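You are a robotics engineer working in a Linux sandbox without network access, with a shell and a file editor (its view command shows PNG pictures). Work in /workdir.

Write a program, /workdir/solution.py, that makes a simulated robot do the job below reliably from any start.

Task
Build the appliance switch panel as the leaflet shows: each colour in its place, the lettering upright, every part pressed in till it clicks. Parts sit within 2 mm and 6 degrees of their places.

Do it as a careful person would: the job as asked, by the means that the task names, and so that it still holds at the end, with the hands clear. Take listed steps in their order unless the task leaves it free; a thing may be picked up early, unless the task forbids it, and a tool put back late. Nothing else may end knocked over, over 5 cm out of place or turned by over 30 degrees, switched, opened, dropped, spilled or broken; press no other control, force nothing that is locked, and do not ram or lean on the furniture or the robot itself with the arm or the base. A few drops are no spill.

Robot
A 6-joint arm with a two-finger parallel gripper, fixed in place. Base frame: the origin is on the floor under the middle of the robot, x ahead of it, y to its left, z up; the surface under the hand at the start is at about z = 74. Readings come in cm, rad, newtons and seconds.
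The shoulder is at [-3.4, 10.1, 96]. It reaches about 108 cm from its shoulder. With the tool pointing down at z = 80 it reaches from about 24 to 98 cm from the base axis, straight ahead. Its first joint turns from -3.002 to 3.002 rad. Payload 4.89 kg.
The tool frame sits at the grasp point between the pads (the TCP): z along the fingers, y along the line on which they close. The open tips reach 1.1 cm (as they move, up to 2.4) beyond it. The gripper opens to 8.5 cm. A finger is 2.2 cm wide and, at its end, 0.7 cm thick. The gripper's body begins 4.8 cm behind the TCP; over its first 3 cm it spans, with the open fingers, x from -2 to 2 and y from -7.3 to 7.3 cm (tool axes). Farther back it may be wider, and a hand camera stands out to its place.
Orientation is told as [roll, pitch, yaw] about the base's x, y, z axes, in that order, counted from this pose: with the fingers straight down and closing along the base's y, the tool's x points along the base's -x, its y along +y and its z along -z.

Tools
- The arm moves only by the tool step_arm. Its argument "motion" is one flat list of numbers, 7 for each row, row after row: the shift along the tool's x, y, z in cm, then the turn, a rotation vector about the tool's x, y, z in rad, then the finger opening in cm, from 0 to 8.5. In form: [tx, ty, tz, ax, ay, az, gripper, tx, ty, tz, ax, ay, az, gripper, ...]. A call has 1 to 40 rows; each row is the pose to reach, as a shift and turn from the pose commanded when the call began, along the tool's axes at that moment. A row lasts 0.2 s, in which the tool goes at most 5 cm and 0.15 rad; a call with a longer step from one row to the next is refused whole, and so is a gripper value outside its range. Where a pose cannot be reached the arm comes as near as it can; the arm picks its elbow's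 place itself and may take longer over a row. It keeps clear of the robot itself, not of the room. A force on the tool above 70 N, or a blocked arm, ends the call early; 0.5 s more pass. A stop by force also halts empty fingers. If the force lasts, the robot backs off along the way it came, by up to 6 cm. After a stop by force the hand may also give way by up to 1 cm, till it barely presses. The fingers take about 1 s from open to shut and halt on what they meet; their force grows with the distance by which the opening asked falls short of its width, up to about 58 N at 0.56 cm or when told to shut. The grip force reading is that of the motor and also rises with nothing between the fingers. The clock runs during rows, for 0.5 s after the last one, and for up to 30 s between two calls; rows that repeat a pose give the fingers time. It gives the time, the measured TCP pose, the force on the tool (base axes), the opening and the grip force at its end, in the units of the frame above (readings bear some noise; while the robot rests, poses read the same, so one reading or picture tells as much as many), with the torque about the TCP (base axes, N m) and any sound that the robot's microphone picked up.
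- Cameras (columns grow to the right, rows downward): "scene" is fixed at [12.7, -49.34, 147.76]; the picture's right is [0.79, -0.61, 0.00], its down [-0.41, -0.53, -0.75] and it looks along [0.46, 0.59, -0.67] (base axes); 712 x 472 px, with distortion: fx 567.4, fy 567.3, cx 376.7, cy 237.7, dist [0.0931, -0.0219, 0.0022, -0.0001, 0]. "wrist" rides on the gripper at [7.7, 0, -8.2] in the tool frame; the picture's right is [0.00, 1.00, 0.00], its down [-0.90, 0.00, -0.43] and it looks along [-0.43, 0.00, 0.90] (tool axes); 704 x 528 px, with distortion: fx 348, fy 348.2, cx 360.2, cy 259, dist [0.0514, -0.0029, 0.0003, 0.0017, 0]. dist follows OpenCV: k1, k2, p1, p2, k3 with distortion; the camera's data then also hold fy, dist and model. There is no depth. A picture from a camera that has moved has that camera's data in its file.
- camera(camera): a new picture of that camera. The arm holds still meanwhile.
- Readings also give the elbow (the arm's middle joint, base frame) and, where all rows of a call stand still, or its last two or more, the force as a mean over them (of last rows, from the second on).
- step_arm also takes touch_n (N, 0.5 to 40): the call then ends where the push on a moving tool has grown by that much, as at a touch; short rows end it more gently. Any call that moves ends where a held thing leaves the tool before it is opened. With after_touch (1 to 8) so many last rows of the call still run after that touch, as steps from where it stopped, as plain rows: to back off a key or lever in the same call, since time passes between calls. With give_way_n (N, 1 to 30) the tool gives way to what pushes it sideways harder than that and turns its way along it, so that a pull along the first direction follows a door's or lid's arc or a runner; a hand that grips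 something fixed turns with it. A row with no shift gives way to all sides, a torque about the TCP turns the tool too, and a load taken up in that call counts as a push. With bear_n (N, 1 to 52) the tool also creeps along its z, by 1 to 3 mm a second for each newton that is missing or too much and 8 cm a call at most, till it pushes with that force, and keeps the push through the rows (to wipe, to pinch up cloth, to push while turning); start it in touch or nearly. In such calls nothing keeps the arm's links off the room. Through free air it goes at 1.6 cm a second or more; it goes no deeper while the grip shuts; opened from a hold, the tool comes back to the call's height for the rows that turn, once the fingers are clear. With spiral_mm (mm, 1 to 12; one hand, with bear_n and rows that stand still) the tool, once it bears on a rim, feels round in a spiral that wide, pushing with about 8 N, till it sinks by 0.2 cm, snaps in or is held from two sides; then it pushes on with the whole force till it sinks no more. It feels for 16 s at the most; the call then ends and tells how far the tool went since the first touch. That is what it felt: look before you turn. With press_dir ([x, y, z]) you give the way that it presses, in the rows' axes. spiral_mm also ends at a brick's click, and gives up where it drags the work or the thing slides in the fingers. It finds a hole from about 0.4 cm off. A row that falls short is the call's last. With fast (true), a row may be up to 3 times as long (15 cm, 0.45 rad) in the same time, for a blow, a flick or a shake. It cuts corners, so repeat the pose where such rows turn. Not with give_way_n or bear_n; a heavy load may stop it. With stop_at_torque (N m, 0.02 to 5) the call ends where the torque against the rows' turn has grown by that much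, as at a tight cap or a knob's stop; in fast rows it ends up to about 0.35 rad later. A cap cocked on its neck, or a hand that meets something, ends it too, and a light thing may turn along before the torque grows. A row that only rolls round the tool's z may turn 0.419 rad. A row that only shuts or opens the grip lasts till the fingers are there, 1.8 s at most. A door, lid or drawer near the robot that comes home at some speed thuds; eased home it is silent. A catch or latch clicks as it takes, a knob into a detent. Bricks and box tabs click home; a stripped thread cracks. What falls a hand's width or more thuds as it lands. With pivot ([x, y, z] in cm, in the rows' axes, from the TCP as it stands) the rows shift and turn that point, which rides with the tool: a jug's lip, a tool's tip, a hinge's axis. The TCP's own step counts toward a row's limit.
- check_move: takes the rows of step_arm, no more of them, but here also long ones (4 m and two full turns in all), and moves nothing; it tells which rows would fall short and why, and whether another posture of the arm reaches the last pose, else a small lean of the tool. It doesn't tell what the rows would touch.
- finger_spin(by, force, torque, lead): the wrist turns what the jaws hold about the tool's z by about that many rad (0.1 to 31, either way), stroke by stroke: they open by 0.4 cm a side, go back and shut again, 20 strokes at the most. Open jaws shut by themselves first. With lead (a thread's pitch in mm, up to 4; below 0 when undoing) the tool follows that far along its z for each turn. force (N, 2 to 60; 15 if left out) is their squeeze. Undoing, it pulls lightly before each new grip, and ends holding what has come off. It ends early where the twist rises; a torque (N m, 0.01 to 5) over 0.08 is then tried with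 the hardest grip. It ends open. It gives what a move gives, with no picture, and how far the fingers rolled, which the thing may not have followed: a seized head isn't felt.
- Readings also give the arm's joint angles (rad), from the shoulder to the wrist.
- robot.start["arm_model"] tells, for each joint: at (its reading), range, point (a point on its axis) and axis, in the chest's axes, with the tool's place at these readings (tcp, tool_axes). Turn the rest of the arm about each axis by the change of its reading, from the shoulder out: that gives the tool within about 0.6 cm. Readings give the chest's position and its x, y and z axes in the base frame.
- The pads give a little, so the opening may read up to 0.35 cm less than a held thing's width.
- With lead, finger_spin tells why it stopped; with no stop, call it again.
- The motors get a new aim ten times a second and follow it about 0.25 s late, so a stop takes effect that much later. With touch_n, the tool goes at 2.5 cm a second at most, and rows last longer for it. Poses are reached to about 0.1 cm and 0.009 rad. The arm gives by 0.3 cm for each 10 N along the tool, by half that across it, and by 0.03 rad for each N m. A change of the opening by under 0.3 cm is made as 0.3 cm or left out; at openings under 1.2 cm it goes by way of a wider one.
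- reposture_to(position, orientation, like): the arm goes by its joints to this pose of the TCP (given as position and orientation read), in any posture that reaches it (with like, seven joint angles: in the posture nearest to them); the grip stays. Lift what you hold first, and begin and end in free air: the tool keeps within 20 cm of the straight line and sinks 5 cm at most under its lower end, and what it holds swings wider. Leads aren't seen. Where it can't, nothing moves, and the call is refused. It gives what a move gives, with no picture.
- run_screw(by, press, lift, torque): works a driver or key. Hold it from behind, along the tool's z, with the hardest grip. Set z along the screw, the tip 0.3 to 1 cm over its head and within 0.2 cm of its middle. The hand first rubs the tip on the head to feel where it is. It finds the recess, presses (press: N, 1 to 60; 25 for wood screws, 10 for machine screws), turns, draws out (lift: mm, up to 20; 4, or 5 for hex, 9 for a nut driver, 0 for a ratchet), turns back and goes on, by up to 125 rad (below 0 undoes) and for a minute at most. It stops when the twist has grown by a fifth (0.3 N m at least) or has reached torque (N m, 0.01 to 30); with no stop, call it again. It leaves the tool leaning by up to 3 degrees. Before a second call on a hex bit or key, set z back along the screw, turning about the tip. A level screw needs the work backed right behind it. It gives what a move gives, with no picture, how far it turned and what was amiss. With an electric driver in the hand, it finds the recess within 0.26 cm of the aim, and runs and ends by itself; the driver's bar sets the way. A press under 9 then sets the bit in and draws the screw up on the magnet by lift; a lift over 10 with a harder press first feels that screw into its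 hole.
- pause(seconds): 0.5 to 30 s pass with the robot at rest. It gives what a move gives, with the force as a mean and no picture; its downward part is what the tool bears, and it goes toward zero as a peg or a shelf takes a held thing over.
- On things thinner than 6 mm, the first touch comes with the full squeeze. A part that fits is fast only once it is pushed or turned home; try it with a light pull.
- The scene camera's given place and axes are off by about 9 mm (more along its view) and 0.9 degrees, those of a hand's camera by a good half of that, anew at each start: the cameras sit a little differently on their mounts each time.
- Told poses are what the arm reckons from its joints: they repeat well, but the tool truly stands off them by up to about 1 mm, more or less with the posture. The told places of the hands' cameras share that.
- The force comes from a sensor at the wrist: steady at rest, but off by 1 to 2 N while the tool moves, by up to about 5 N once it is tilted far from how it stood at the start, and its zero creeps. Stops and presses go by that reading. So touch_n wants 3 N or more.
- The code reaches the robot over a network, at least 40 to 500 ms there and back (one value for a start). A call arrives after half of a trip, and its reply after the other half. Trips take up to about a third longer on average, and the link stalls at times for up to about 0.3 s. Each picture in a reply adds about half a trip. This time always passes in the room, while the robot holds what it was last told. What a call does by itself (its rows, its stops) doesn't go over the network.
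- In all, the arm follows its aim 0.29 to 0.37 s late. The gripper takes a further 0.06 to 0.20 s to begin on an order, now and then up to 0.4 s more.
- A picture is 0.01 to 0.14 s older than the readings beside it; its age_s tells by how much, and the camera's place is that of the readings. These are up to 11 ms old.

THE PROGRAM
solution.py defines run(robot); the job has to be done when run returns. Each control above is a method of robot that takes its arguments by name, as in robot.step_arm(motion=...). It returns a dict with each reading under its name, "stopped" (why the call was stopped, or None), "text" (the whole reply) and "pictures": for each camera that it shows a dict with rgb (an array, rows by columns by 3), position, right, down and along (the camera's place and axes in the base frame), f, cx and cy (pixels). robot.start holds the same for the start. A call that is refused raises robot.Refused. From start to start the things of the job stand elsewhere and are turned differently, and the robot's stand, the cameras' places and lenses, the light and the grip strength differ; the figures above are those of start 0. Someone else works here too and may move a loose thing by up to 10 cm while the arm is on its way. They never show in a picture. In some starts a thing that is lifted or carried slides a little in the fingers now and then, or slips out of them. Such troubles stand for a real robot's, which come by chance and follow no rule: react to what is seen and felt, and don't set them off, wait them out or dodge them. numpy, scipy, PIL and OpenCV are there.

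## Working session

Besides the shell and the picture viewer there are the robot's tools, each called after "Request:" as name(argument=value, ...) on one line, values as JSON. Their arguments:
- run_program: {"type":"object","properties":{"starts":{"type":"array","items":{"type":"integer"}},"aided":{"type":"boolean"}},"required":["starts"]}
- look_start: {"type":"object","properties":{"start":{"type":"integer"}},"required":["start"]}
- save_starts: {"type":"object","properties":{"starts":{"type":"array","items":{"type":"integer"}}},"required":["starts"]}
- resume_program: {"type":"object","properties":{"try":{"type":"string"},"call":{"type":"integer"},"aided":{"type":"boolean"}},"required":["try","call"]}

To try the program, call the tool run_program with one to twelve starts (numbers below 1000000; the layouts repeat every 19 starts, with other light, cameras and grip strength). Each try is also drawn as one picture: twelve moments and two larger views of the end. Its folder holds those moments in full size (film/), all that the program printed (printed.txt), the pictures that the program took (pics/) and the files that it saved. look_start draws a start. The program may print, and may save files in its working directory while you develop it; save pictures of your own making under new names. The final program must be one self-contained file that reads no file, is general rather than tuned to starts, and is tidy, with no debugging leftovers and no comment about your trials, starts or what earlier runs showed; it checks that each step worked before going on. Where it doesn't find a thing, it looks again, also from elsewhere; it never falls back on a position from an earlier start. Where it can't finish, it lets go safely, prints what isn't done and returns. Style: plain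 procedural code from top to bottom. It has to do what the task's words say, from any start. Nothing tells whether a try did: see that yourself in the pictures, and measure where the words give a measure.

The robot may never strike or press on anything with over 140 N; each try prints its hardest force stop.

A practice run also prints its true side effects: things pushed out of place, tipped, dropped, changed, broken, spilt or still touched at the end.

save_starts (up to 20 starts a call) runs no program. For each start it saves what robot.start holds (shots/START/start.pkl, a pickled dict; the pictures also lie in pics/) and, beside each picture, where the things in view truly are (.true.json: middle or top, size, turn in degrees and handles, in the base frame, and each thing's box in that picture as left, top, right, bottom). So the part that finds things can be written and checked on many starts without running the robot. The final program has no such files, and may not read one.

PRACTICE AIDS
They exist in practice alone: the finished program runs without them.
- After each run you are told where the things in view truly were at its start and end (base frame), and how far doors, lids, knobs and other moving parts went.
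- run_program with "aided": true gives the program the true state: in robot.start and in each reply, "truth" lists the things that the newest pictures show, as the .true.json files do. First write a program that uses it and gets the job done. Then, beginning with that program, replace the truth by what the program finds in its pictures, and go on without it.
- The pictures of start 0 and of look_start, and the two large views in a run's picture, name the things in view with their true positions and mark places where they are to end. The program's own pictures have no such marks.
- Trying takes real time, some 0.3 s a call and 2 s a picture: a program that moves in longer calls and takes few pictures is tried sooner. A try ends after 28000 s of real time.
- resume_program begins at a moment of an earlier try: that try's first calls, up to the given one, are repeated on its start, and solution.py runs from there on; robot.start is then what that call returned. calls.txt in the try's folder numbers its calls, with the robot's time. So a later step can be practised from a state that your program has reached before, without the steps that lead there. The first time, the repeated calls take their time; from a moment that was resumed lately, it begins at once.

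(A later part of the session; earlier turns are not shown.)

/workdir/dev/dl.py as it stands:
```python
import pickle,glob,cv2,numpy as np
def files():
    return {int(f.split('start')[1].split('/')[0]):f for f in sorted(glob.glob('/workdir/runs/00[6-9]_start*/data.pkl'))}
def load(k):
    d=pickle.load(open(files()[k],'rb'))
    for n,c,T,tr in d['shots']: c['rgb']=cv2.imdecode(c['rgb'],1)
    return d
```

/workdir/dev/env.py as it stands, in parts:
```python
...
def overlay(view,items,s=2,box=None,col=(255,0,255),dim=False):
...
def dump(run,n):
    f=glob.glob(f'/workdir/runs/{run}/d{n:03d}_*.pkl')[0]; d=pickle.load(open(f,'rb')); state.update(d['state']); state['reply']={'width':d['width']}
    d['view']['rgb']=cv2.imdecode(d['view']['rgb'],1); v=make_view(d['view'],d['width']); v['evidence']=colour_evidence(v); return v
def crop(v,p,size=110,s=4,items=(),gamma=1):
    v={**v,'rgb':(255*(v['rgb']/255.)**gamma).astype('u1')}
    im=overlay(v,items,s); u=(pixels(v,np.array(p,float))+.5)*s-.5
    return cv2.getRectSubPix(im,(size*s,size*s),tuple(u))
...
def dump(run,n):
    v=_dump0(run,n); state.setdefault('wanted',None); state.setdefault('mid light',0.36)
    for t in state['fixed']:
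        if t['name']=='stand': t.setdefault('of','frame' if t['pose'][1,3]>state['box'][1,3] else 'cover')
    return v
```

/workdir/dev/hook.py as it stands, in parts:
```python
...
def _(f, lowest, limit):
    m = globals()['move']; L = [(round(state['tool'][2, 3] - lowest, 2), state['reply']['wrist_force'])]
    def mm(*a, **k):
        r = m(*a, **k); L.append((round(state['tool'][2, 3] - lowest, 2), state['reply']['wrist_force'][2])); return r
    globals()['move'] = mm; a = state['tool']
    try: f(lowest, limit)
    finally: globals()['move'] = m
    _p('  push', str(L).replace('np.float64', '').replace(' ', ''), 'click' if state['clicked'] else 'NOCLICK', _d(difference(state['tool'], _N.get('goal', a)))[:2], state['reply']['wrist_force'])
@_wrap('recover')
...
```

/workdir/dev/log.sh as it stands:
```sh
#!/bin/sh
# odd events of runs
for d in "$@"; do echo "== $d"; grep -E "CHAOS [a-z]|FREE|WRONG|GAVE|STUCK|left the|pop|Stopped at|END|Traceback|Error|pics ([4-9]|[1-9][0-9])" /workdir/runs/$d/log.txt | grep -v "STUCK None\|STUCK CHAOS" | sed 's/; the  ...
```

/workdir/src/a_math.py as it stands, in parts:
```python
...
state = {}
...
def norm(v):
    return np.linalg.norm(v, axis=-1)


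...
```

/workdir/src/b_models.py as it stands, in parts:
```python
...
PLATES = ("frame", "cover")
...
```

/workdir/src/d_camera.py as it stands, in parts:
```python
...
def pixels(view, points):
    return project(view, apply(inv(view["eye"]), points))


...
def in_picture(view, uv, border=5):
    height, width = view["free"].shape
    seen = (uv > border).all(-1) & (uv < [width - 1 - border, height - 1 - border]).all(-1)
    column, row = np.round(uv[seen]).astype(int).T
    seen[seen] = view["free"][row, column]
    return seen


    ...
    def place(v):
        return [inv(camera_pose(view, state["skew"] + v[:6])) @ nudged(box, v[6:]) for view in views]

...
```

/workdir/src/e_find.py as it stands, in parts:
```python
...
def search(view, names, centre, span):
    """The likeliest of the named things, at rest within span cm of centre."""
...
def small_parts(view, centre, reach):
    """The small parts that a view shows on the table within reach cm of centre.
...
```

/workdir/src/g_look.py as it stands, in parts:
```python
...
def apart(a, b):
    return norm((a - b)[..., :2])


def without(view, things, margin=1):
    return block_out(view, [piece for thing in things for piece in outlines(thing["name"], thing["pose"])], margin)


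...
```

Request:
run_program(starts=[36,37,38,39,40,41,42,43,44,45,46,47], aided=true)

```text
start 36: the program ran to its end; ended at 1552 s after 695 calls; force stops 0; side effects: none; picture: runs/021_start36/film.png
truly, at the start (base frame, cm): cable grommet middle [85.0, 51.8, 75.0], turned 75.0 degrees; cable grommet middle [76.0, 24.4, 75.0], turned -92.0 degrees; earth terminal block middle [54.7, 19.3, 74.7], turned 114.0 degrees; neutral terminal block middle [72.8, 53.4, 74.7], turned -66.0 degrees; grid frame middle [66.5, 41.0, 75.6], turned -90.0 degrees; oven switch module middle [50.8, -20.5, 75.2], turned -149.0 degrees; hob switch module middle [72.6, -24.8, 75.2], turned 11.0 degrees; fridge switch module middle [62.5, -8.6, 75.2], turned -4.0 degrees; dishwasher switch module middle [84.2, 9.2, 75.2], turned 18.0 degrees; dimmer module middle [61.0, -27.9, 75.2], turned 172.0 degrees; fan module middle [70.4, -16.5, 75.2], turned 139.0 degrees; microwave switch module middle [71.6, -8.9, 75.2], turned 160.0 degrees; fuse module middle [82.8, 19.0, 75.2], turned -143.0 degrees; cover plate middle [83.5, -12.0, 75.6], turned -90.0 degrees; fuse carrier middle [86.6, 26.2, 74.9], turned -130.0 degrees; control knob middle [69.0, 29.6, 74.7], turned 112.0 degrees
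truly, at the end (base frame, cm): oven switch module middle [70.6, 14.8, 79.3], turned -90.0 degrees; hob switch module middle [70.6, 12.3, 79.3], turned -90.0 degrees; fridge switch module middle [70.6, 9.8, 79.3], turned -90.0 degrees; dishwasher switch module middle [70.6, 7.2, 79.3], turned -90.0 degrees; dimmer module middle [64.4, 14.8, 79.6], turned -90.0 degrees; fan module middle [64.4, 12.3, 79.6], turned -90.0 degrees; microwave switch module middle [64.4, 9.8, 79.3], turned -90.0 degrees; fuse module middle [64.4, 7.2, 79.1], turned -90.0 degrees; cover plate middle [67.5, 11.0, 80.1], turned -90.0 degrees; fuse carrier middle [64.4, 7.2, 80.6], turned -90.0 degrees; control knob middle [64.4, 14.8, 81.5], turned 143.0 degrees; control knob middle [64.4, 12.3, 81.5], turned 156.0 degrees

start 37: the program ran to its end; ended at 1331 s after 613 calls; force stops 0; side effects: none; picture: runs/021_start37/film.png
truly, at the start (base frame, cm): cable grommet middle [51.7, 27.3, 75.0], turned -21.0 degrees; cable grommet middle [68.6, -0.3, 75.0], turned -65.0 degrees; earth terminal block middle [71.6, 9.8, 74.7], turned -144.0 degrees; neutral terminal block middle [70.1, 23.2, 74.7], turned -50.0 degrees; grid frame middle [56.5, 41.0, 75.6], turned -90.0 degrees; oven switch module middle [58.6, -34.1, 75.2], turned 146.0 degrees; hob switch module middle [43.2, -30.0, 75.2], turned 6.0 degrees; fridge switch module middle [60.4, -20.1, 75.2], turned 77.0 degrees; dishwasher switch module middle [60.2, -8.0, 75.2], turned -155.0 degrees; dimmer module middle [41.2, -22.1, 75.2], turned -177.0 degrees; fan module middle [52.3, -9.0, 75.2], turned -153.0 degrees; microwave switch module middle [38.8, -3.0, 75.2], turned 35.0 degrees; fuse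 module middle [74.2, -23.7, 75.2], turned 80.0 degrees; cover plate middle [73.5, -12.0, 75.6], turned -90.0 degrees; fuse carrier middle [39.7, 9.4, 74.9], turned -79.0 degrees; control knob middle [61.9, 29.5, 74.7], turned 142.0 degrees
truly, at the end (base frame, cm): oven switch module middle [60.6, 14.8, 79.3], turned -90.0 degrees; hob switch module middle [60.6, 12.3, 79.3], turned -90.0 degrees; fridge switch module middle [60.6, 9.7, 79.3], turned -90.0 degrees; dishwasher switch module middle [60.6, 7.2, 79.3], turned -90.0 degrees; dimmer module middle [54.4, 14.8, 79.6], turned -90.0 degrees; fan module middle [54.4, 12.3, 79.6], turned -90.0 degrees; microwave switch module middle [54.4, 9.8, 79.3], turned -90.0 degrees; fuse module middle [54.4, 7.2, 79.1], turned 90.0 degrees; cover plate middle [57.5, 11.0, 80.1], turned -90.0 degrees; fuse carrier middle [54.4, 7.2, 80.6], turned -89.0 degrees; control knob middle [54.4, 12.3, 81.5], turned -132.0 degrees; control knob middle [54.4, 14.8, 81.5], turned -63.0 degrees

start 38: the program ran to its end; ended at 1339 s after 622 calls; force stops 0; side effects: none; picture: runs/021_start38/film.png
truly, at the start (base frame, cm): cable grommet middle [59.4, 26.5, 75.0], turned 12.0 degrees; cable grommet middle [63.6, -7.5, 75.0], turned -97.0 degrees; earth terminal block middle [73.7, 34.8, 74.7], turned 65.0 degrees; neutral terminal block middle [54.6, 29.3, 74.7], turned 67.0 degrees; grid frame middle [61.5, 41.0, 75.6], turned -90.0 degrees; oven switch module middle [74.8, 9.4, 75.2], turned 7.0 degrees; hob switch module middle [50.1, 8.5, 75.2], turned 103.0 degrees; fridge switch module middle [50.4, 0.9, 75.2], turned 41.0 degrees; dishwasher switch module middle [57.6, -11.0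, 75.2], turned 162.0 degrees; dimmer module middle [46.9, -17.4, 75.2], turned -86.0 degrees; fan module middle [77.2, 2.2, 75.2], turned -50.0 degrees; microwave switch module middle [51.1, 20.9, 75.2], turned -41.0 degrees; fuse module middle [51.9, -23.9, 75.2], turned -97.0 degrees; cover plate middle [78.5, -12.0, 75.6], turned -90.0 degrees; fuse carrier middle [41.6, 16.6, 74.9], turned -98.0 degrees; control knob middle [76.4, 58.1, 74.7], turned -164.0 degrees
truly, at the end (base frame, cm): oven switch module middle [65.6, 14.8, 79.3], turned -90.0 degrees; hob switch module middle [65.6, 12.3, 79.3], turned -90.0 degrees; fridge switch module middle [65.6, 9.8, 79.3], turned -90.0 degrees; dishwasher switch module middle [65.6, 7.2, 79.3], turned -90.0 degrees; dimmer module middle [59.4, 14.8, 79.6], turned -90.0 degrees; fan module middle [59.4, 12.3, 79.6], turned -90.0 degrees; microwave switch module middle [59.4, 9.8, 79.3], turned -89.0 degrees; fuse module middle [59.4, 7.2, 79.1], turned -90.0 degrees; cover plate middle [62.5, 11.0, 80.1], turned 90.0 degrees; fuse carrier middle [59.4, 7.2, 80.6], turned -90.0 degrees; control knob middle [59.4, 14.8, 81.5], turned -107.0 degrees; control knob middle [59.4, 12.3, 81.5], turned -153.0 degrees

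start 39: the program ran to its end; ended at 1213 s after 577 calls; force stops 0; side effects: none; picture: runs/021_start39/film.png
truly, at the start (base frame, cm): cable grommet middle [69.8, 29.7, 75.0], turned 85.0 degrees; cable grommet middle [84.8, 24.8, 75.0], turned 105.0 degrees; earth terminal block middle [89.5, 24.6, 74.7], turned -55.0 degrees; neutral terminal block middle [58.1, 26.4, 74.7], turned 125.0 degrees; grid frame middle [71.5, 46.0, 75.6], turned -90.0 degrees; oven switch module middle [62.3, -13.1, 75.2], turned -106.0 degrees; hob switch module middle [72.8, -16.4, 75.2], turned -90.0 degrees; fridge switch module middle [60.1, 0.5, 75.2], turned 32.0 degrees; dishwasher switch module middle [87.1, 16.7, 75.2], turned -21.0 degrees; dimmer module middle [53.8, 11.5, 75.2], turned 72.0 degrees; fan module middle [52.8, -21.2, 75.2], turned 72.0 degrees; microwave switch module middle [75.1, -26.7, 75.2], turned -164.0 degrees; fuse module middle [81.9, 32.2, 75.2], turned 0.0 degrees; cover plate middle [88.5, -7.0, 75.6], turned -90.0 degrees; fuse carrier middle [56.7, 21.4, 74.9], turned -42.0 degrees; control knob middle [74.8, 33.8, 74.7], turned -154.0 degrees
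truly, at the end (base frame, cm): oven switch module middle [75.6, 19.8, 79.3], turned -90.0 degrees; hob switch module middle [75.6, 17.3, 79.3], turned -90.0 degrees; fridge switch module middle [75.6, 14.8, 79.3], turned -90.0 degrees; dishwasher switch module middle [75.6, 12.2, 79.3], turned -90.0 degrees; dimmer module middle [69.4, 19.8, 79.6], turned -90.0 degrees; fan module middle [69.4, 17.3, 79.6], turned -90.0 degrees; microwave switch module middle [69.4, 14.8, 79.3], turned -90.0 degrees; fuse module middle [69.4, 12.2, 79.1], turned -90.0 degrees; cover plate middle [72.5, 16.0, 80.1], turned 90.0 degrees; fuse carrier middle [69.4, 12.2, 80.6], turned -89.0 degrees; control knob middle [69.4, 19.8, 81.5], turned -125.0 degrees; control knob middle [69.4, 17.3, 81.5], turned -67.0 degrees

start 40: the program ran to its end; ended at 1255 s after 593 calls; force stops 0; side effects: none; picture: runs/021_start40/film.png
truly, at the start (base frame, cm): cable grommet middle [57.9, 27.5, 75.0], turned 39.0 degrees; cable grommet middle [42.0, 4.3, 75.0], turned 37.0 degrees; earth terminal block middle [71.0, 23.8, 74.7], turned 134.0 degrees; neutral terminal block middle [74.0, 36.5, 74.7], turned -31.0 degrees; grid frame middle [56.5, 41.0, 75.6], turned -90.0 degrees; oven switch module middle [52.4, -10.1, 75.2], turned -9.0 degrees; hob switch module middle [41.3, -3.6, 75.2], turned 11.0 degrees; fridge switch module middle [75.6, -25.4, 75.2], turned 1.0 degrees; dishwasher switch module middle [73.1, 12.2, 75.2], turned -37.0 degrees; dimmer module middle [47.3, -27.3, 75.2], turned -119.0 degrees; fan module middle [72.4, 1.2, 75.2], turned 125.0 degrees; microwave switch module middle [61.5, -14.9, 75.2], turned 167.0 degrees; fuse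 module middle [39.3, 11.7, 75.2], turned 19.0 degrees; cover plate middle [73.5, -12.0, 75.6], turned -90.0 degrees; fuse carrier middle [70.9, 40.8, 74.9], turned -65.0 degrees; control knob middle [70.9, 56.6, 74.7], turned 72.0 degrees
truly, at the end (base frame, cm): oven switch module middle [60.6, 14.8, 79.3], turned -89.0 degrees; hob switch module middle [60.6, 12.3, 79.3], turned -90.0 degrees; fridge switch module middle [60.6, 9.7, 79.3], turned -90.0 degrees; dishwasher switch module middle [60.6, 7.2, 79.3], turned -90.0 degrees; dimmer module middle [54.4, 14.8, 79.6], turned -90.0 degrees; fan module middle [54.4, 12.3, 79.6], turned -90.0 degrees; microwave switch module middle [54.4, 9.8, 79.3], turned -90.0 degrees; fuse module middle [54.4, 7.2, 79.1], turned -90.0 degrees; cover plate middle [57.5, 11.0, 80.1], turned -90.0 degrees; fuse carrier middle [54.4, 7.2, 80.6], turned -90.0 degrees; control knob middle [54.4, 12.3, 81.5], turned 42.0 degrees; control knob middle [54.4, 14.8, 81.5], turned -22.0 degrees

start 41: the program ran to its end; ended at 1402 s after 672 calls; force stops 0; side effects: none; picture: runs/021_start41/film.png
truly, at the start (base frame, cm): cable grommet middle [61.2, 34.1, 75.0], turned 126.0 degrees; cable grommet middle [87.0, 1.0, 75.0], turned -41.0 degrees; earth terminal block middle [64.8, 27.1, 74.7], turned 66.0 degrees; neutral terminal block middle [87.5, 49.7, 74.7], turned 163.0 degrees; grid frame middle [71.5, 41.0, 75.6], turned -90.0 degrees; oven switch module middle [65.3, -25.1, 75.2], turned 160.0 degrees; hob switch module middle [83.9, -28.3, 75.2], turned -16.0 degrees; fridge switch module middle [66.2, -3.9, 75.2], turned 15.0 degrees; dishwasher switch module middle [52.8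, 18.4, 75.2], turned -131.0 degrees; dimmer module middle [74.7, -28.3, 75.2], turned 172.0 degrees; fan module middle [54.1, -5.4, 75.2], turned 71.0 degrees; microwave switch module middle [51.1, -17.9, 75.2], turned -98.0 degrees; fuse module middle [84.9, 14.5, 75.2], turned -102.0 degrees; cover plate middle [88.5, -12.0, 75.6], turned -90.0 degrees; fuse carrier middle [84.9, 5.9, 74.9], turned -71.0 degrees; control knob middle [86.3, 27.1, 74.7], turned 118.0 degrees
truly, at the end (base frame, cm): oven switch module middle [75.6, 14.8, 79.3], turned -90.0 degrees; hob switch module middle [75.6, 12.3, 79.3], turned -90.0 degrees; fridge switch module middle [75.6, 9.8, 79.3], turned -90.0 degrees; dishwasher switch module middle [75.6, 7.2, 79.3], turned -90.0 degrees; dimmer module middle [69.4, 14.8, 79.6], turned -90.0 degrees; fan module middle [69.4, 12.3, 79.6], turned -90.0 degrees; microwave switch module middle [69.4, 9.8, 79.3], turned -90.0 degrees; fuse module middle [69.4, 7.2, 79.1], turned 90.0 degrees; cover plate middle [72.5, 11.0, 80.1], turned -90.0 degrees; fuse carrier middle [69.4, 7.2, 80.6], turned -90.0 degrees; control knob middle [69.4, 14.8, 81.5], turned -159.0 degrees; control knob middle [69.4, 12.3, 81.5], turned 147.0 degrees

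start 42: the program ran to its end; ended at 1512 s after 605 calls; force stops 0; side effects: none; picture: runs/021_start42/film.png
truly, at the start (base frame, cm): cable grommet middle [79.0, 35.0, 75.0], turned -30.0 degrees; cable grommet middle [71.1, 29.2, 75.0], turned -144.0 degrees; earth terminal block middle [75.6, 54.0, 74.7], turned 126.0 degrees; neutral terminal block middle [63.4, 28.3, 74.7], turned 126.0 degrees; grid frame middle [66.5, 41.0, 75.6], turned -90.0 degrees; oven switch module middle [82.0, 8.1, 75.2], turned -151.0 degrees; hob switch module middle [43.4, -26.6, 75.2], turned 124.0 degrees; fridge switch module middle [46.6, -0.6, 75.2], turned 23.0 degrees; dishwasher switch module middle [61.4, -3.3, 75.2], turned 0.0 degrees; dimmer module middle [71.6, -34.5, 75.2], turned 168.0 degrees; fan module middle [52.0, -17.5, 75.2], turned -32.0 degrees; microwave switch module middle [67.8, -6.3, 75.2], turned 20.0 degrees; fuse module middle [62.3, -18.4, 75.2], turned -107.0 degrees; cover plate middle [83.5, -12.0, 75.6], turned -90.0 degrees; fuse carrier middle [77.1, 28.0, 74.9], turned -8.0 degrees; control knob middle [49.5, 10.3, 74.7], turned -101.0 degrees
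truly, at the end (base frame, cm): grid frame middle [67.4, 11.0, 79.1], turned -90.0 degrees; oven switch module middle [70.6, 14.8, 79.3], turned -90.0 degrees; hob switch module middle [70.6, 12.3, 79.3], turned -90.0 degrees; fridge switch module middle [70.6, 9.8, 79.3], turned -90.0 degrees; dishwasher switch module middle [70.6, 7.2, 79.3], turned -90.0 degrees; dimmer module middle [64.4, 14.8, 79.8], turned 90.0 degrees; fan module middle [52.0, -17.5, 75.2], turned -32.0 degrees; microwave switch module middle [67.8, -6.3, 75.2], turned 20.0 degrees; fuse module middle [62.3, -18.4, 75.2], turned -107.0 degrees; cover plate middle [83.5, -12.0, 75.6], turned -90.0 degrees; fuse carrier middle [77.1, 28.0, 74.9], turned -8.0 degrees; control knob middle [49.5, 10.3, 74.7], turned -101.0 degrees; control knob middle [80.1, 19.8, 74.7], turned 151.0 degrees
Stopped at the dimmer: it was not found. Not fitted: dimmer, fan, microwave, fuse, cover, knob, knob, carrier.
A part was heard to pop out of its seat and has not clicked in again.

start 43: the program ran to its end; ended at 1343 s after 641 calls; force stops 0; side effects: none; picture: runs/021_start43/film.png
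truly, at the start (base frame, cm): cable grommet middle [86.0, 39.1, 75.0], turned -94.0 degrees; cable grommet middle [45.8, 1.6, 75.0], turned -81.0 degrees; earth terminal block middle [55.1, 7.8, 74.7], turned -63.0 degrees; neutral terminal block middle [93.3, 36.4, 74.7], turned 4.0 degrees; grid frame middle [66.5, 31.0, 75.6], turned -90.0 degrees; oven switch module middle [81.9, -36.7, 75.2], turned -62.0 degrees; hob switch module middle [63.3, -17.9, 75.2], turned 25.0 degrees; fridge switch module middle [71.6, -27.9, 75.2], turned -49.0 degrees; dishwasher switch module middle [43.5, -24.3, 75.2], turned 48.0 degrees; dimmer module middle [63.9, -39.8, 75.2], turned 7.0 degrees; fan module middle [73.5, -42.1, 75.2], turned 119.0 degrees; microwave switch module middle [57.9, -32.5, 75.2], turned -11.0 degrees; fuse module middle [55.4, -17.1, 75.2], turned -75.0 degrees; cover plate middle [83.5, -22.0, 75.6], turned -90.0 degrees; fuse carrier middle [70.2, 20.0, 74.9], turned -69.0 degrees; control knob middle [78.0, 19.1, 74.7], turned -15.0 degrees
truly, at the end (base frame, cm): oven switch module middle [70.6, 4.8, 79.3], turned -90.0 degrees; hob switch module middle [70.6, 2.3, 79.3], turned -90.0 degrees; fridge switch module middle [70.6, -0.2, 79.3], turned -90.0 degrees; dishwasher switch module middle [70.6, -2.8, 79.3], turned -90.0 degrees; dimmer module middle [64.4, 4.8, 79.6], turned -90.0 degrees; fan module middle [64.4, 2.3, 79.6], turned -90.0 degrees; microwave switch module middle [64.4, -0.2, 79.3], turned -90.0 degrees; fuse module middle [64.4, -2.8, 79.1], turned -90.0 degrees; cover plate middle [67.5, 1.0, 80.1], turned -90.0 degrees; fuse carrier middle [64.4, -2.8, 80.6], turned 90.0 degrees; control knob middle [64.4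, 4.8, 81.5], turned 9.0 degrees; control knob middle [64.4, 2.3, 81.5], turned -124.0 degrees

start 44: the program ran to its end; ended at 1689 s after 554 calls; force stops 0; side effects: none; picture: runs/021_start44/film.png
truly, at the start (base frame, cm): cable grommet middle [46.3, 37.4, 75.0], turned 156.0 degrees; cable grommet middle [65.0, 25.8, 75.0], turned 124.0 degrees; earth terminal block middle [69.8, 5.8, 74.7], turned 17.0 degrees; neutral terminal block middle [59.9, 23.5, 74.7], turned 134.0 degrees; grid frame middle [56.5, 36.0, 75.6], turned -90.0 degrees; oven switch module middle [45.5, 0.0, 75.2], turned 3.0 degrees; hob switch module middle [36.0, 10.9, 75.2], turned 169.0 degrees; fridge switch module middle [52.7, -37.6, 75.2], turned 75.0 degrees; dishwasher switch module middle [66.3, -29.3, 75.2], turned 80.0 degrees; dimmer module middle [55.4, -18.4, 75.2], turned -11.0 degrees; fan module middle [73.5, -30.6, 75.2], turned 138.0 degrees; microwave switch module middle [35.9, -6.2, 75.2], turned 139.0 degrees; fuse module middle [46.6, -9.1, 75.2], turned 18.0 degrees; cover plate middle [73.5, -17.0, 75.6], turned -90.0 degrees; fuse carrier middle [42.8, 17.4, 74.9], turned 96.0 degrees; control knob middle [71.9, 30.3, 74.7], turned -19.0 degrees
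truly, at the end (base frame, cm): cable grommet middle [55.5, 3.6, 75.7], turned -121.0 degrees; grid frame middle [57.5, 6.0, 79.1], turned -90.0 degrees; oven switch module middle [60.6, 9.8, 79.3], turned -90.0 degrees; hob switch module middle [60.6, 7.3, 79.3], turned -90.0 degrees; fridge switch module middle [60.6, 4.8, 79.3], turned -89.0 degrees; dishwasher switch module middle [60.6, 2.2, 79.3], turned -90.0 degrees; dimmer module middle [54.4, 9.8, 79.6], turned -90.0 degrees; fan module middle [54.4, 7.3, 79.6], turned -90.0 degrees; microwave switch module middle [51.4, -11.1, 76.0], turned 165.0 degrees; fuse module middle [46.2, -9.7, 75.2], turned 25.0 degrees; cover plate middle [73.5, -17.0, 75.6], turned -90.0 degrees; fuse carrier middle [42.8, 17.4, 74.9], turned 96.0 degrees; control knob middle [71.9, 30.3, 74.7], turned -19.0 degrees; control knob middle [61.1, 48.8, 74.7], turned 130.0 degrees
Stopped at the microwave: no free spot to set it down. Not fitted: microwave, fuse, cover, knob, knob, carrier.

start 45: the program ran to its end; ended at 1675 s after 689 calls; force stops 0; side effects: none; picture: runs/021_start45/film.png
truly, at the start (base frame, cm): cable grommet middle [87.5, 33.2, 75.0], turned 7.0 degrees; cable grommet middle [87.2, 1.4, 75.0], turned 159.0 degrees; earth terminal block middle [86.5, 10.3, 74.7], turned 9.0 degrees; neutral terminal block middle [87.2, 37.3, 74.7], turned 14.0 degrees; grid frame middle [71.5, 36.0, 75.6], turned -90.0 degrees; oven switch module middle [92.9, -32.9, 75.2], turned 128.0 degrees; hob switch module middle [53.1, 7.2, 75.2], turned 23.0 degrees; fridge switch module middle [62.5, -32.7, 75.2], turned -124.0 degrees; dishwasher switch module middle [50.5, -23.0, 75.2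], turned 145.0 degrees; dimmer module middle [70.8, -22.5, 75.2], turned -7.0 degrees; fan module middle [55.7, -11.0, 75.2], turned -143.0 degrees; microwave switch module middle [63.9, -8.8, 75.2], turned -127.0 degrees; fuse module middle [82.4, -32.6, 75.2], turned 7.0 degrees; cover plate middle [88.5, -17.0, 75.6], turned -90.0 degrees; fuse carrier middle [72.9, 22.6, 74.9], turned -4.0 degrees; control knob middle [55.8, 19.4, 74.7], turned 28.0 degrees
truly, at the end (base frame, cm): cable grommet middle [87.0, 27.5, 75.2], turned -51.0 degrees; oven switch module middle [75.6, 9.8, 79.3], turned -90.0 degrees; hob switch module middle [75.6, 7.3, 79.3], turned -90.0 degrees; fridge switch module middle [75.6, 4.7, 79.3], turned -90.0 degrees; dishwasher switch module middle [75.6, 2.2, 79.3], turned -90.0 degrees; dimmer module middle [69.4, 9.8, 79.6], turned -90.0 degrees; fan module middle [69.4, 7.3, 79.6], turned -90.0 degrees; microwave switch module middle [69.4, 4.7, 79.3], turned -90.0 degrees; fuse module middle [69.4, 2.2, 79.1], turned -90.0 degrees; cover plate middle [72.5, 6.0, 80.1], turned -90.0 degrees; fuse carrier middle [69.4, 2.2, 80.6], turned -90.0 degrees; control knob middle [69.4, 7.3, 81.5], turned 98.0 degrees; control knob middle [69.4, 9.8, 81.5], turned -165.0 degrees

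start 46: the program ran to its end; ended at 1895 s after 844 calls; force stops 6, the hardest at 101 N; side effects: none; picture: runs/021_start46/film.png
truly, at the start (base frame, cm): cable grommet middle [44.7, -3.7, 75.0], turned -37.0 degrees; cable grommet middle [62.6, 44.7, 75.0], turned 138.0 degrees; earth terminal block middle [74.6, 3.2, 74.7], turned 154.0 degrees; neutral terminal block middle [76.4, 35.2, 74.7], turned -154.0 degrees; grid frame middle [61.5, 31.0, 75.6], turned -90.0 degrees; oven switch module middle [43.6, -40.1, 75.2], turned 168.0 degrees; hob switch module middle [77.8, -1.9, 75.2], turned 179.0 degrees; fridge switch module middle [41.6, -16.0, 75.2], turned 31.0 degrees; dishwasher switch module middle [80.0, -8.7, 75.2], turned 59.0 degrees; dimmer module middle [71.9, -36.9, 75.2], turned -102.0 degrees; fan module middle [66.3, -23.3, 75.2], turned -179.0 degrees; microwave switch module middle [48.3, -12.5, 75.2], turned 21.0 degrees; fuse module middle [59.0, -15.7, 75.2], turned 25.0 degrees; cover plate middle [78.5, -22.0, 75.6], turned -90.0 degrees; fuse carrier middle [38.4, 19.7, 74.9], turned -28.0 degrees; control knob middle [75.8, 8.5, 74.7], turned -113.0 degrees
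truly, at the end (base frame, cm): oven switch module middle [65.6, 4.8, 79.3], turned -90.0 degrees; hob switch module middle [65.6, 2.3, 79.3], turned -90.0 degrees; fridge switch module middle [65.6, -0.3, 79.3], turned -90.0 degrees; dishwasher switch module middle [65.6, -2.8, 79.3], turned -90.0 degrees; dimmer module middle [59.4, 4.8, 79.6], turned -90.0 degrees; fan module middle [59.4, 2.3, 79.6], turned -90.0 degrees; microwave switch module middle [59.4, -0.3, 79.3], turned -90.0 degrees; fuse module middle [59.4, -2.8, 79.1], turned -90.0 degrees; cover plate middle [62.5, 1.0, 80.1], turned -90.0 degrees; fuse carrier middle [59.4, -2.8, 80.7], turned -90.0 degrees; control knob middle [59.4, 2.3, 81.5], turned -39.0 degrees; control knob middle [59.4, 4.8, 81.5], turned -31.0 degrees

start 47: the program ran to its end; ended at 1538 s after 736 calls; force stops 0; side effects: none; picture: runs/021_start47/film.png
truly, at the start (base frame, cm): cable grommet middle [78.5, 42.9, 75.0], turned -50.0 degrees; cable grommet middle [71.7, 27.6, 75.0], turned 91.0 degrees; earth terminal block middle [59.4, 18.8, 74.7], turned 178.0 degrees; neutral terminal block middle [75.2, 51.0, 74.7], turned -46.0 degrees; grid frame middle [61.5, 36.0, 75.6], turned -90.0 degrees; oven switch module middle [55.2, -23.8, 75.2], turned 66.0 degrees; hob switch module middle [35.0, -14.4, 75.2], turned 28.0 degrees; fridge switch module middle [57.9, -38.6, 75.2], turned 64.0 degrees; dishwasher switch module middle [46.3, -1.9, 75.2], turned 77.0 degrees; dimmer module middle [50.3, -9.3, 75.2], turned 11.0 degrees; fan module middle [62.8, -28.4, 75.2], turned 69.0 degrees; microwave switch module middle [38.2, -33.9, 75.2], turned 166.0 degrees; fuse module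 middle [74.2, -31.0, 75.2], turned -165.0 degrees; cover plate middle [78.5, -17.0, 75.6], turned -90.0 degrees; fuse carrier middle [73.5, 23.0, 74.9], turned 170.0 degrees; control knob middle [63.6, 51.3, 74.7], turned -168.0 degrees
truly, at the end (base frame, cm): grid frame middle [62.5, 6.0, 79.1], turned -90.0 degrees; oven switch module middle [65.6, 9.8, 79.3], turned -91.0 degrees; hob switch module middle [65.6, 7.3, 79.3], turned -90.0 degrees; fridge switch module middle [65.6, 4.7, 79.3], turned -90.0 degrees; dishwasher switch module middle [65.6, 2.2, 79.3], turned -90.0 degrees; dimmer module middle [59.4, 9.8, 79.6], turned 90.0 degrees; fan module middle [59.4, 7.3, 79.6], turned -90.0 degrees; microwave switch module middle [59.4, 4.7, 79.3], turned -90.0 degrees; fuse module middle [59.4, 2.2, 79.1], turned -90.0 degrees; cover plate middle [62.5, 6.0, 80.1], turned -90.0 degrees; fuse carrier middle [59.4, 2.2, 80.6], turned 90.0 degrees; control knob middle [59.4, 7.3, 81.5], turned -109.0 degrees; control knob middle [59.4, 9.8, 81.5], turned -56.0 degrees
```

```bash
cd /workdir; W=175 dev/log.sh 021_start42 021_start44 021_start45 021_start46 | awk '{k=$3" "$4" "$5; c[k]++; if (/^==/) delete c; if (c[k]<=4 || /CHAOS|GAVE|END|==/) print}'; grep -c "CHAOS [a-z]" runs/021_*/log.txt | tr '\n' ' '; grep -l "Error" runs/021_*/log.txt
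```

```text
== 021_start42
[87 p17] CHAOS grommet [-2.03 2.32 7.14]
[111 p22] FREE grommet at [-4.1 5.5 3. ] tilt 43 match 0.44 ('err', ([-0.08, 0.05, 0.19]), 90)
[135 p25] FREE grommet at [-3.8 5.1 2.9] tilt 124 match 0.52 ('err', ([ 0.22, -0.31, 0.17]), 90)
[149 p26] locate grommet [11.52 24.01 -0. ] tilt 0 match 0.69 pics 9 
[224 p39] FREE grommet at [-4. 5.5 2.5] tilt 45 match 0.45 ('err', ([-0.03, 0.08, -0.26]), 90)
[247 p42] FREE grommet at [-4. 5.4 2.8] tilt 121 match 0.55 ('err', ([-0.03, -0.01, 0.01]), 90)
[571 p88] STUCK it was not found ['fit_part', 'fetch', 'locate']
[582 p88] STUCK it was not found ['fit_part', 'fetch', 'locate']
[584 p88] STUCK it was not found ['fit_part', 'fetch', 'locate']
[586 p88] STUCK it was not found ['fit_part', 'fetch', 'locate']
[596 p88] GAVE UP grommet it was not found
[689 p97] CHAOS frame [-0.45 15.03 9.66]
[714 p102] FREE frame at [-0.5 21.6 1.3] tilt 8 match 0.83 ('err', ([-0. , -0.09, 0.07]), 8)
[714 p102] locate frame [-0.52 21.61 0.95] tilt 8 match 0.83 pics 5 
[891 p114] move None stopped in row 13: the held thing left the tool F [0.2, 0.3, 0.1] w 0.0 [ -7.43 -14.22 12.12]
[891 p114] STUCK stopped in row 13: the held thing left the tool ['insert', 'line_up', 'travel', 'go']
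[1060 p126] CHAOS dishwasher [ -7.73 -16.42 9.21]
[1144 p132] CHAOS dimmer [-2.34 -9.29 12.29]
[1237 p136] move pop None F [1.4, 0.4, 3.1] w 0.0 [-2.98 3.81 10.25]
[1238 p136] STUCK it did not click ['run', 'fit_part']
[1263 p141] FREE dimmer at [-3.1 3.7 6.2] tilt 161 match 0.50 ('err', ([ 0.03, -0.19, 0.38]), 5)
[1317 p152] FREE dimmer at [ 10. -17.5 1.9] tilt 146 match 0.38 ('err', ([ 13.08, -21.4 , -3.92]), 5)
[1348 p155] FREE dimmer at [-47.2 50.9 12.4] tilt 151 match 0.35 ('err', ([-44.08, 47.06, 6.6 ]), 5)
[1464 p174] FREE dimmer at [-48.1 -33.2 3.4] tilt 51 match 0.31 ('err', ([-45. , -37.02, -2.35]), 5)
[1507 p177] GAVE UP dimmer it was not found
[1512 p177] END calls 423 real 2041 cpu 738 None
== 021_start44
[102 p17] CHAOS grommet [-1.99 2.32 7.32]
[131 p22] FREE grommet at [-2.1 2.4 2.3] tilt 97 match 0.78 ('err', ([ 0.04, 0.06, -0.09]), 97)
[131 p22] locate grommet [-2.17 1.39 2.39] tilt 97 match 0.78 pics 5 
[281 p31] CHAOS earth block [ 6.66 1.58 11.06]
[340 p37] CHAOS neutral block [ 2.75 4.05 11.01]
[522 p47] CHAOS frame [-0.3 11.17 9.67]
[603 p53] STUCK the fingers did not close on it ['fit_part', 'fetch', 'make_room', 'pick']
[692 p58] CHAOS oven [ 3.02 3.81 13.01]
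[722 p63] FREE oven at [3.3 3.7 6.6] tilt 15 match 0.82 ('err', ([-0.08, 0.07, -0.11]), 14)
[722 p63] locate oven [3.4 3.68 6.93] tilt 15 match 0.82 pics 5 
[812 p68] CHAOS hob [-2.04 4.81 12.56]
[977 p78] CHAOS fridge [ 2.84 -2.79 12.88]
[1005 p83] FREE fridge at [ 2.6 -5.4 7.1] tilt 0 match 0.79 ('err', ([ 0.02, 0.05, -0.15]), 0)
[1005 p83] locate fridge [ 2.63 -5.42 7.4 ] tilt 0 match 0.79 pics 5 
[1344 p101] CHAOS microwave [-7.96 -7.49 12.36]
[1371 p106] FREE microwave at [ -6.3 -17.7 2.1] tilt 121 match 0.83 ('err', ([-0.02, 0.02, 0.01]), 121)
[1371 p106] locate microwave [ -6.27 -17.4 1.91] tilt 121 match 0.83 pics 5 
[1386 p106] STUCK no free spot to set it down ['fit_part', 'fetch', 'make_room', 'put_down', 'landing']
[1418 p106] STUCK no free spot to set it down ['fit_part', 'recover', 'put_down', 'landing']
[1449 p106] STUCK no free spot to set it down ['fit_part', 'recover', 'put_down', 'landing']
[1481 p106] STUCK no free spot to set it down ['fit_part', 'recover', 'put_down', 'landing']
[1575 p106] GAVE UP microwave no free spot to set it down
[1688 p106] END calls 439 real 1730 cpu 376 None
== 021_start45
[118 p20] CHAOS grommet [ 5.47 10.73 11.22]
[144 p25] FREE grommet at [-6.1 -3.6 8.7] tilt 77 match 0.20 ('err', ([-4.07, -5.98, 6.95]), 0)
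[168 p28] FREE grommet at [-1.9 2.5 2. ] tilt 50 match 0.60 ('err', ([0.09, 0.17, 0.25]), 0)
[192 p31] FREE grommet at [-2.2 2.4 2.2] tilt 137 match 0.63 ('err', ([-0.13, 0.07, 0.47]), 0)
[216 p34] FREE grommet at [3.5 5.7 3.3] tilt 70 match 0.34 ('err', ([5.5 , 3.37, 1.63]), 0)
[644 p94] STUCK it was not found ['fit_part', 'fetch', 'locate']
[656 p94] STUCK it was not found ['fit_part', 'fetch', 'locate']
[659 p94] STUCK it was not found ['fit_part', 'fetch', 'locate']
[661 p94] STUCK it was not found ['fit_part', 'fetch', 'locate']
[669 p94] GAVE UP grommet it was not found
[692 p96] CHAOS earth block [ 5.98 3.2 11.11]
[1354 p139] CHAOS microwave [-6.06 -2.59 12.64]
[1510 p151] CHAOS cover [ 13.74 -20.2 11.83]
[1561 p155] locate knob [ 6.56 15.09 0. ] tilt 0 match 0.95 pics 1 WRONG [23.3 1.7 -0. ] 0
[1603 p159] CHAOS knob [-16.78 13.37 12.89]
[1675 p165] END calls 519 real 2087 cpu 621 None
== 021_start46
[84 p17] CHAOS grommet [-4.61 1.19 11.24]
[108 p22] FREE grommet at [-5.2 -0. 2.5] tilt 158 match 0.64 None
[108 p22] locate grommet [-4.87 -0.01 3.48] tilt 158 match 0.64 pics 5 
[134 p22] move None stopped in row 6: the held thing left the tool F [0.5, -0.3, 0.3] w 0.0 [-21.19 6.24 11.11]
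[134 p22] STUCK stopped in row 6: the held thing left the tool ['fit_part', 'fetch', 'make_room', 'put_down', 'travel', 'go']
[193 p28] CHAOS grommet [-2.04 -2.4 7.16]
[218 p33] FREE grommet at [-3.1 -5.6 2.8] tilt 91 match 0.76 ('err', ([ 0.05, -0. , -0.04]), 90)
[218 p33] locate grommet [-2.11 -5.73 2.82] tilt 91 match 0.76 pics 5 
[245 p33] STUCK stopped in row 2: the force on the tool passed its limit at 76 N (the readings are from after the stop) ['fetch', 'make_room', 'pick', 'rise', 'go']
[246 p33] STUCK stopped in row 2: the force on the tool passed its limit at 73 N (the readings are from after the stop) ['fit_part', 'recover', 'rise', 'go']
[270 p38] FREE grommet at [-3.1 -5.8 2.8] tilt 92 match 0.80 ('err', ([ 0.02, -0.07, 0.03]), 90)
[270 p38] locate grommet [-2.12 -5.76 2.8 ] tilt 92 match 0.80 pics 5 
[294 p38] STUCK stopped in row 2: the force on the tool passed its limit at 75 N (the readings are from after the stop) ['fetch', 'make_room', 'pick', 'rise', 'go']
[323 p43] FREE grommet at [-2.4 -5.6 2.7] tilt 64 match 0.69 ('err', ([ 0.09, -0.04, 0. ]), 62)
[323 p43] locate grommet [-1.47 -5.52 2.29] tilt 64 match 0.69 pics 5 
[380 p48] locate grommet [-2.02 -4.46 2.74] tilt 91 match 0.82 pics 5 
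[485 p54] CHAOS earth block [3.05 2.73 7.06]
[509 p59] FREE earth block at [0.6 3.9 2.3] tilt 89 match 0.93 ('err', ([ 0.04, -0.06, 0.14]), 90)
[509 p59] locate earth block [-0.12 3.85 2.27] tilt 89 match 0.93 pics 5 
[522 p59] STUCK the fingers did not close on it ['fit_part', 'fetch', 'make_room', 'pick']
[548 p64] FREE earth block at [0.7 4.2 2.3] tilt 93 match 0.85 ('err', ([ 0.04, -0.04, 0.13]), 90)
[548 p64] locate earth block [0.07 4.52 2.31] tilt 93 match 0.85 pics 5 
[668 p71] CHAOS neutral block [ 7.4 12.02 10.98]
[718 p77] move None stopped in row 2: the held thing left the tool F [-0.1, 0.5, -0.6] w 0.72 [-0.93 30.06 7.64]
[739 p79] CHAOS frame [-0.34 11.29 9.69]
[760 p84] FREE frame at [-0.5 16.5 1.2] tilt 4 match 0.85 ('err', ([ 0.09, -0.01, -0.05]), 3)
[760 p84] locate frame [-0.47 16.47 0.78] tilt 4 match 0.85 pics 5 
[1018 p99] STUCK it has slid in the fingers ['fit_part', 'insert', 'line_up']
[1023 p99] move None stopped in row 13: the held thing left the tool F [-0.2, 1.0, 0.2] w 0.0 [ -3.04 -39. 9.84]
[1349 p121] CHAOS fuse [-4.13 -8.97 12.09]
[1459 p131] locate knob [17.95 40.24 0. ] tilt 0 match 0.98 pics 1 WRONG [ 2.7 23.7 -0. ] 0
[1474 p132] CHAOS knob [-3.18 3.84 11.74]
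[1497 p137] FREE knob at [-18.6 29.2 1. ] tilt 97 match 0.86 ('err', ([-33.83, 12.68, 0.3 ]), 0)
[1497 p137] locate knob [-18.7 28.51 1.13] tilt 97 match 0.86 pics 5 WRONG [-33.8 12.7 0.3] 0
[1524 p138] locate knob [-17.87 29.94 1.4 ] tilt 180 match 0.98 pics 1 WRONG [-33.1 13.4 -0. ] 0
[1550 p139] locate knob [-16.1 30.01 1.04] tilt 90 match 0.78 pics 1 WRONG [-30.7 13.3 0.3] 0
[1575 p140] locate knob [-14.93 30. 0. ] tilt 0 match 0.93 pics 1 WRONG [-30.2 13.5 -0. ] 0
[1637 p152] locate knob [15.32 16.47 0. ] tilt 0 match 0.96 pics 9 
[1651 p153] CHAOS knob [-1.45 2.65 12.94]
[1674 p158] FREE knob at [-0.7 3.5 7.5] tilt 93 match 0.77 ('err', ([ 0.02, 0.08, -0.02]), 90)
[1674 p158] locate knob [-0.42 2.87 7.55] tilt 93 match 0.77 pics 5 
[1705 p159] locate knob [-17.37 27.24 -0. ] tilt 0 match 0.42 pics 1 WRONG [ 0.1 0.1 -0.3] 86
[1713 p159] STUCK the fingers did not close on it ['fit_part', 'fetch', 'pick']
[1720 p160] locate knob [-17.46 27.32 0. ] tilt 0 match 0.53 pics 1 WRONG [ 0.1 0. -0.3] 86
[1728 p160] STUCK the fingers did not close on it ['fit_part', 'fetch', 'pick']
[1806 p166] CHAOS carrier [-3.11 -3.86 12.53]
[1829 p171] FREE carrier at [-3.3 -5.2 7.6] tilt 100 match 0.81 ('err', ([ 0.05, -0.02, 0.03]), 100)
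[1829 p171] locate carrier [-3.57 -4.32 7.73] tilt 100 match 0.81 pics 5 
[1895 p175] END calls 660 real 1772 cpu 171 6, the hardest at 101 N
runs/021_start36/log.txt:6 runs/021_start37/log.txt:3 runs/021_start38/log.txt:5 runs/021_start39/log.txt:3 runs/021_start40/log.txt:5 runs/021_start41/log.txt:9 runs/021_start42/log.txt:4 runs/021_start43/log.txt:7 runs/021_start44/log.txt:8 runs/021_start45/log.txt:5 runs/021_start46/log.txt:9 runs/021_start47/log.txt:8 
```

```bash
cd /workdir; grep -B3 -A1 "passed its limit" runs/021_start46/log.txt | sed 's/(the readings.*one//; s/np.float64//g' | cut -c1-210 | head -40
```

```text
[193 p28]  RECOVER held grommet 0.0 [-2.04 -2.4   7.16]
[218 p33]   FREE grommet at [-3.1 -5.6  2.8] tilt 91 match 0.76 ('err', array([ 0.05, -0.  , -0.04]), 90)
[218 p33]  locate grommet [-2.11 -5.73  2.82] tilt 91 match 0.76 sight 1.00 [] pics 5 
[245 p33]     move None stopped in row 2: the force on the tool passed its limit at 76 N  F [-1.1, 0.1, -0.2] w 3.67 [-3.3 -5.9  5.3]
[245 p33]  STUCK stopped in row 2: the force on the tool passed its limit at 76 N  ['fetch', 'make_room', 'pick', 'rise', 'go']
[245 p33]  pick grommet [0. 0. 0.] w 3.67/2.58 open 4.0 True
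[245 p33]  RECOVER held grommet 3.67 [-3.3 -5.9  5.3]
[246 p33]     move None stopped in row 2: the force on the tool passed its limit at 73 N  F [0.4, -1.0, -0.3] w 0.76 [-3.41 -6.91  6.53]
[246 p33]  STUCK stopped in row 2: the force on the tool passed its limit at 73 N  ['fit_part', 'recover', 'rise', 'go']
[246 p33]  RECOVER held grommet 0.76 [-3.41 -6.91  6.53]
[270 p38]   FREE grommet at [-3.1 -5.8  2.8] tilt 92 match 0.80 ('err', array([ 0.02, -0.07,  0.03]), 90)
[270 p38]  locate grommet [-2.12 -5.76  2.8 ] tilt 92 match 0.80 sight 1.00 [] pics 5 
[294 p38]     move None stopped in row 2: the force on the tool passed its limit at 75 N  F [-0.3, -0.2, -0.3] w 3.64 [-3.54 -5.95  5.73]
[294 p38]  STUCK stopped in row 2: the force on the tool passed its limit at 75 N  ['fetch', 'make_room', 'pick', 'rise', 'go']
[294 p38]  pick grommet [ 0. -0.  0.] w 3.64/2.50 open 3.9 True
[294 p38]  RECOVER held grommet 3.64 [-3.54 -5.95  5.73]
[295 p38]     move None stopped in row 2: the force on the tool passed its limit at 101 N  F [-0.2, 0.0, -0.5] w 1.8 [-3.6  -6.46  6.49]
[295 p38]  STUCK stopped in row 2: the force on the tool passed its limit at 101 N  ['fit_part', 'recover', 'rise', 'go']
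[295 p38]  RECOVER held grommet 1.8 [-3.6  -6.46  6.49]
[297 p38]     move None stopped in row 2: the force on the tool passed its limit at 94 N  F [-1.0, 0.2, 1.3] w 0.0 [-3.86 -7.11  7.98]
[297 p38]  STUCK stopped in row 2: the force on the tool passed its limit at 94 N  ['fit_part', 'recover', 'put_down', 'travel', 'go']
[297 p38]  RECOVER held grommet 0.0 [-3.86 -7.11  7.98]
[323 p43]   FREE grommet at [-2.4 -5.6  2.7] tilt 64 match 0.69 ('err', array([ 0.09, -0.04,  0.  ]), 62)
[323 p43]  locate grommet [-1.47 -5.52  2.29] tilt 64 match 0.69 sight 1.00 [] pics 5 
[347 p43]     move None stopped in row 2: the force on the tool passed its limit at 91 N  F [0.4, -0.1, 5.1] w 3.2 [-2.39 -5.82  6.93]
[347 p43]  STUCK stopped in row 2: the force on the tool passed its limit at 91 N  ['fetch', 'make_room', 'pick', 'rise', 'go']
[347 p43]  pick grommet [0. 0. 0.] w 3.20/2.56 open 4.0 True
```

```bash
cd /workdir; sed -n '/STEP dimmer/,/it did not click/p' runs/021_start42/log.txt | sed 's/np.float64//g' | cut -c1-230; cat > /tmp/t.py <<'E'
exec(open('/workdir/dev/env.py').read())
ims=[]
for n in range(21,60):
    v=dump('021_start45',n); p=np.array([87.0,27.5,75.2])
    if in_picture(v,pixels(v,p[None]),30)[0] and len(ims)<6:
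        w=without(v,state['fixed']+[t for t in state['loose'] if t['name'] in PLATES])
        print(n,round(norm(v['eye'][:3,3]-p)),w['free'][tuple(pixels(v,p).astype(int)[::-1])],[(q['name'],round(q['match'],2),round(q['pose'][2,2],2),q['real']) for q in [search(w,['grommet','knob'],p,1.5)]],[(q['name']) for q in small_parts(w,p,2)])
        ims.append(cv2.getRectSubPix(overlay(w,[],2,dim=True),(300,300),tuple(pixels(v,p)*2)))
print([(t['name'],place(t).round(1)) for t in state['loose'] if apart(place(t),p)<12])
im2=[]
for n in (20,21,22):
    v=dump('021_start42',n); im2.append(crop(v,state['box'][:3,3]+(-4,5.5,2.7),100,3,gamma=.7))
for n in (139,140,141):
    v=dump('021_start42',n); im2.append(crop(v,state['box'][:3,3]+(-3.1,3.8,6.5),150,2))
ims+=[ims[0]*0]*(6-len(ims))
cv2.imwrite('/tmp/g.png',np.vstack([np.hstack(ims),np.hstack(im2)]))
E
python /tmp/t.py
```

```text
[1094 p129] STEP dimmer
[1099 p130]  locate dimmer [  3.91 -45.47   1.21] tilt 89 match 0.72 sight 1.00 [0.56 0.49 0.54 0.54 0.5 ] pics 1 
[1113 p130]  pick dimmer [   8.   35. -192.] w 4.20/4.20 open 5.6 True
[1121 p130]    touch [-0.01 -0.01  0.29 -0.03  0.23 -0.04] F [-2.8, -0.5, 1.3]
[1130 p131]  locate dimmer [ -0.09 -42.     2.  ] tilt 0 match 0.94 sight 1.00 [0.5  0.56 0.49 0.54 0.54 0.5 ] pics 1 
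[1140 p132]  pick dimmer [ -0.  -0. -10.] w 3.00/3.00 open 4.4 False
[1144 p132]     SLID dimmer [ 4.85 -1.    8.41] tilt 87 call 2 at [-2.34 -9.29 12.29] w 0.0
[1144 p132]  CHAOS dimmer [-2.34 -9.29 12.29]
[1144 p132]  STUCK CHAOS ['insert', 'line_up', 'travel', 'go']
[1144 p132]  RECOVER held dimmer 0.0 [-2.34 -9.29 12.29]
[1150 p133]  locate dimmer [ -3.83 -13.96   1.21] tilt 90 match 0.72 sight 1.00 [0.65] pics 1 
[1163 p133]  pick dimmer [ 31.  18. 120.] w 4.20/4.20 open 5.6 True
[1177 p133]    touch [ 0.03  0.01  0.28 -0.03 -0.09 -0.09] F [-3.1, -0.5, 0.4]
[1186 p134]  locate dimmer [ -8.94 -18.01   2.  ] tilt 0 match 0.87 sight 1.00 [0.5  0.65] pics 1 
[1196 p135]  pick dimmer [-0.  0. 30.] w 3.00/3.00 open 4.4 False
[1200 p136]   held [-0.01  0.    0.02  0.01 -0.03 -0.  ] match 0.99 (117, 125) [(array([-0.01,  0.02, -0.01]), 90.0, 1)]
[1200 p136]   panel [0.01 0.03 0.  ] lean [-0.1  0.  90.2]
[1204 p136]    touch [-0.03 -0.01  1.51  0.18 -0.21 -0.09] F [-0.1, 0.0, 1.4]
[1215 p136]   push [((1.53),[-0.1,0.0,1.4]),((1.46),7.8),((1.35),12.3),((0.8),8.4),((0.71),14.8),((0.67),20.3),((0.58),26.0),((0.58),34.2),((0.55),42.7),((0.63),2.1)] NOCLICK [-0.02 -0.03] [-0.2, 0.2, 2.1]
[1226 p136]    touch [ 0.06  0.02  0.83 -0.23  0.11  0.36] F [0.2, 0.2, 0.6]
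[1237 p136]     move pop None F [1.4, 0.4, 3.1] w 0.0 [-2.98  3.81 10.25]
[1237 p136]   push [((0.93),[0.2,0.2,0.6]),((0.91),6.8),((0.9),16.4),((0.8),21.9),((0.72),27.7),((0.51),31.0),((0.5),38.3),((0.5),45.1),((0.49),54.2),((0.55),3.1)] NOCLICK [ 0.1 -0. ] [1.4, 0.4, 3.1]
[1238 p136]  STUCK it did not click ['run', 'fit_part']
22 39 True [('knob', 0.61, np.float64(1.0), True)] ['knob']
28 39 True [('knob', 0.55, np.float64(1.0), True)] ['knob']
32 24 True [('grommet', 0.79, np.float64(0.49), True)] ['grommet']
33 28 True [('knob', 0.47, np.float64(1.0), True)] ['grommet']
34 27 True [('knob', 0.65, np.float64(1.0), True)] ['knob']
39 34 True [('knob', 0.45, np.float64(1.0), True)] ['knob']
[('knob', array([79.1, 21.1, 74.7])), ('knob', array([87.3, 27.6, 74.7])), ('neutral block', array([87.3, 37.3, 74.7]))]
```

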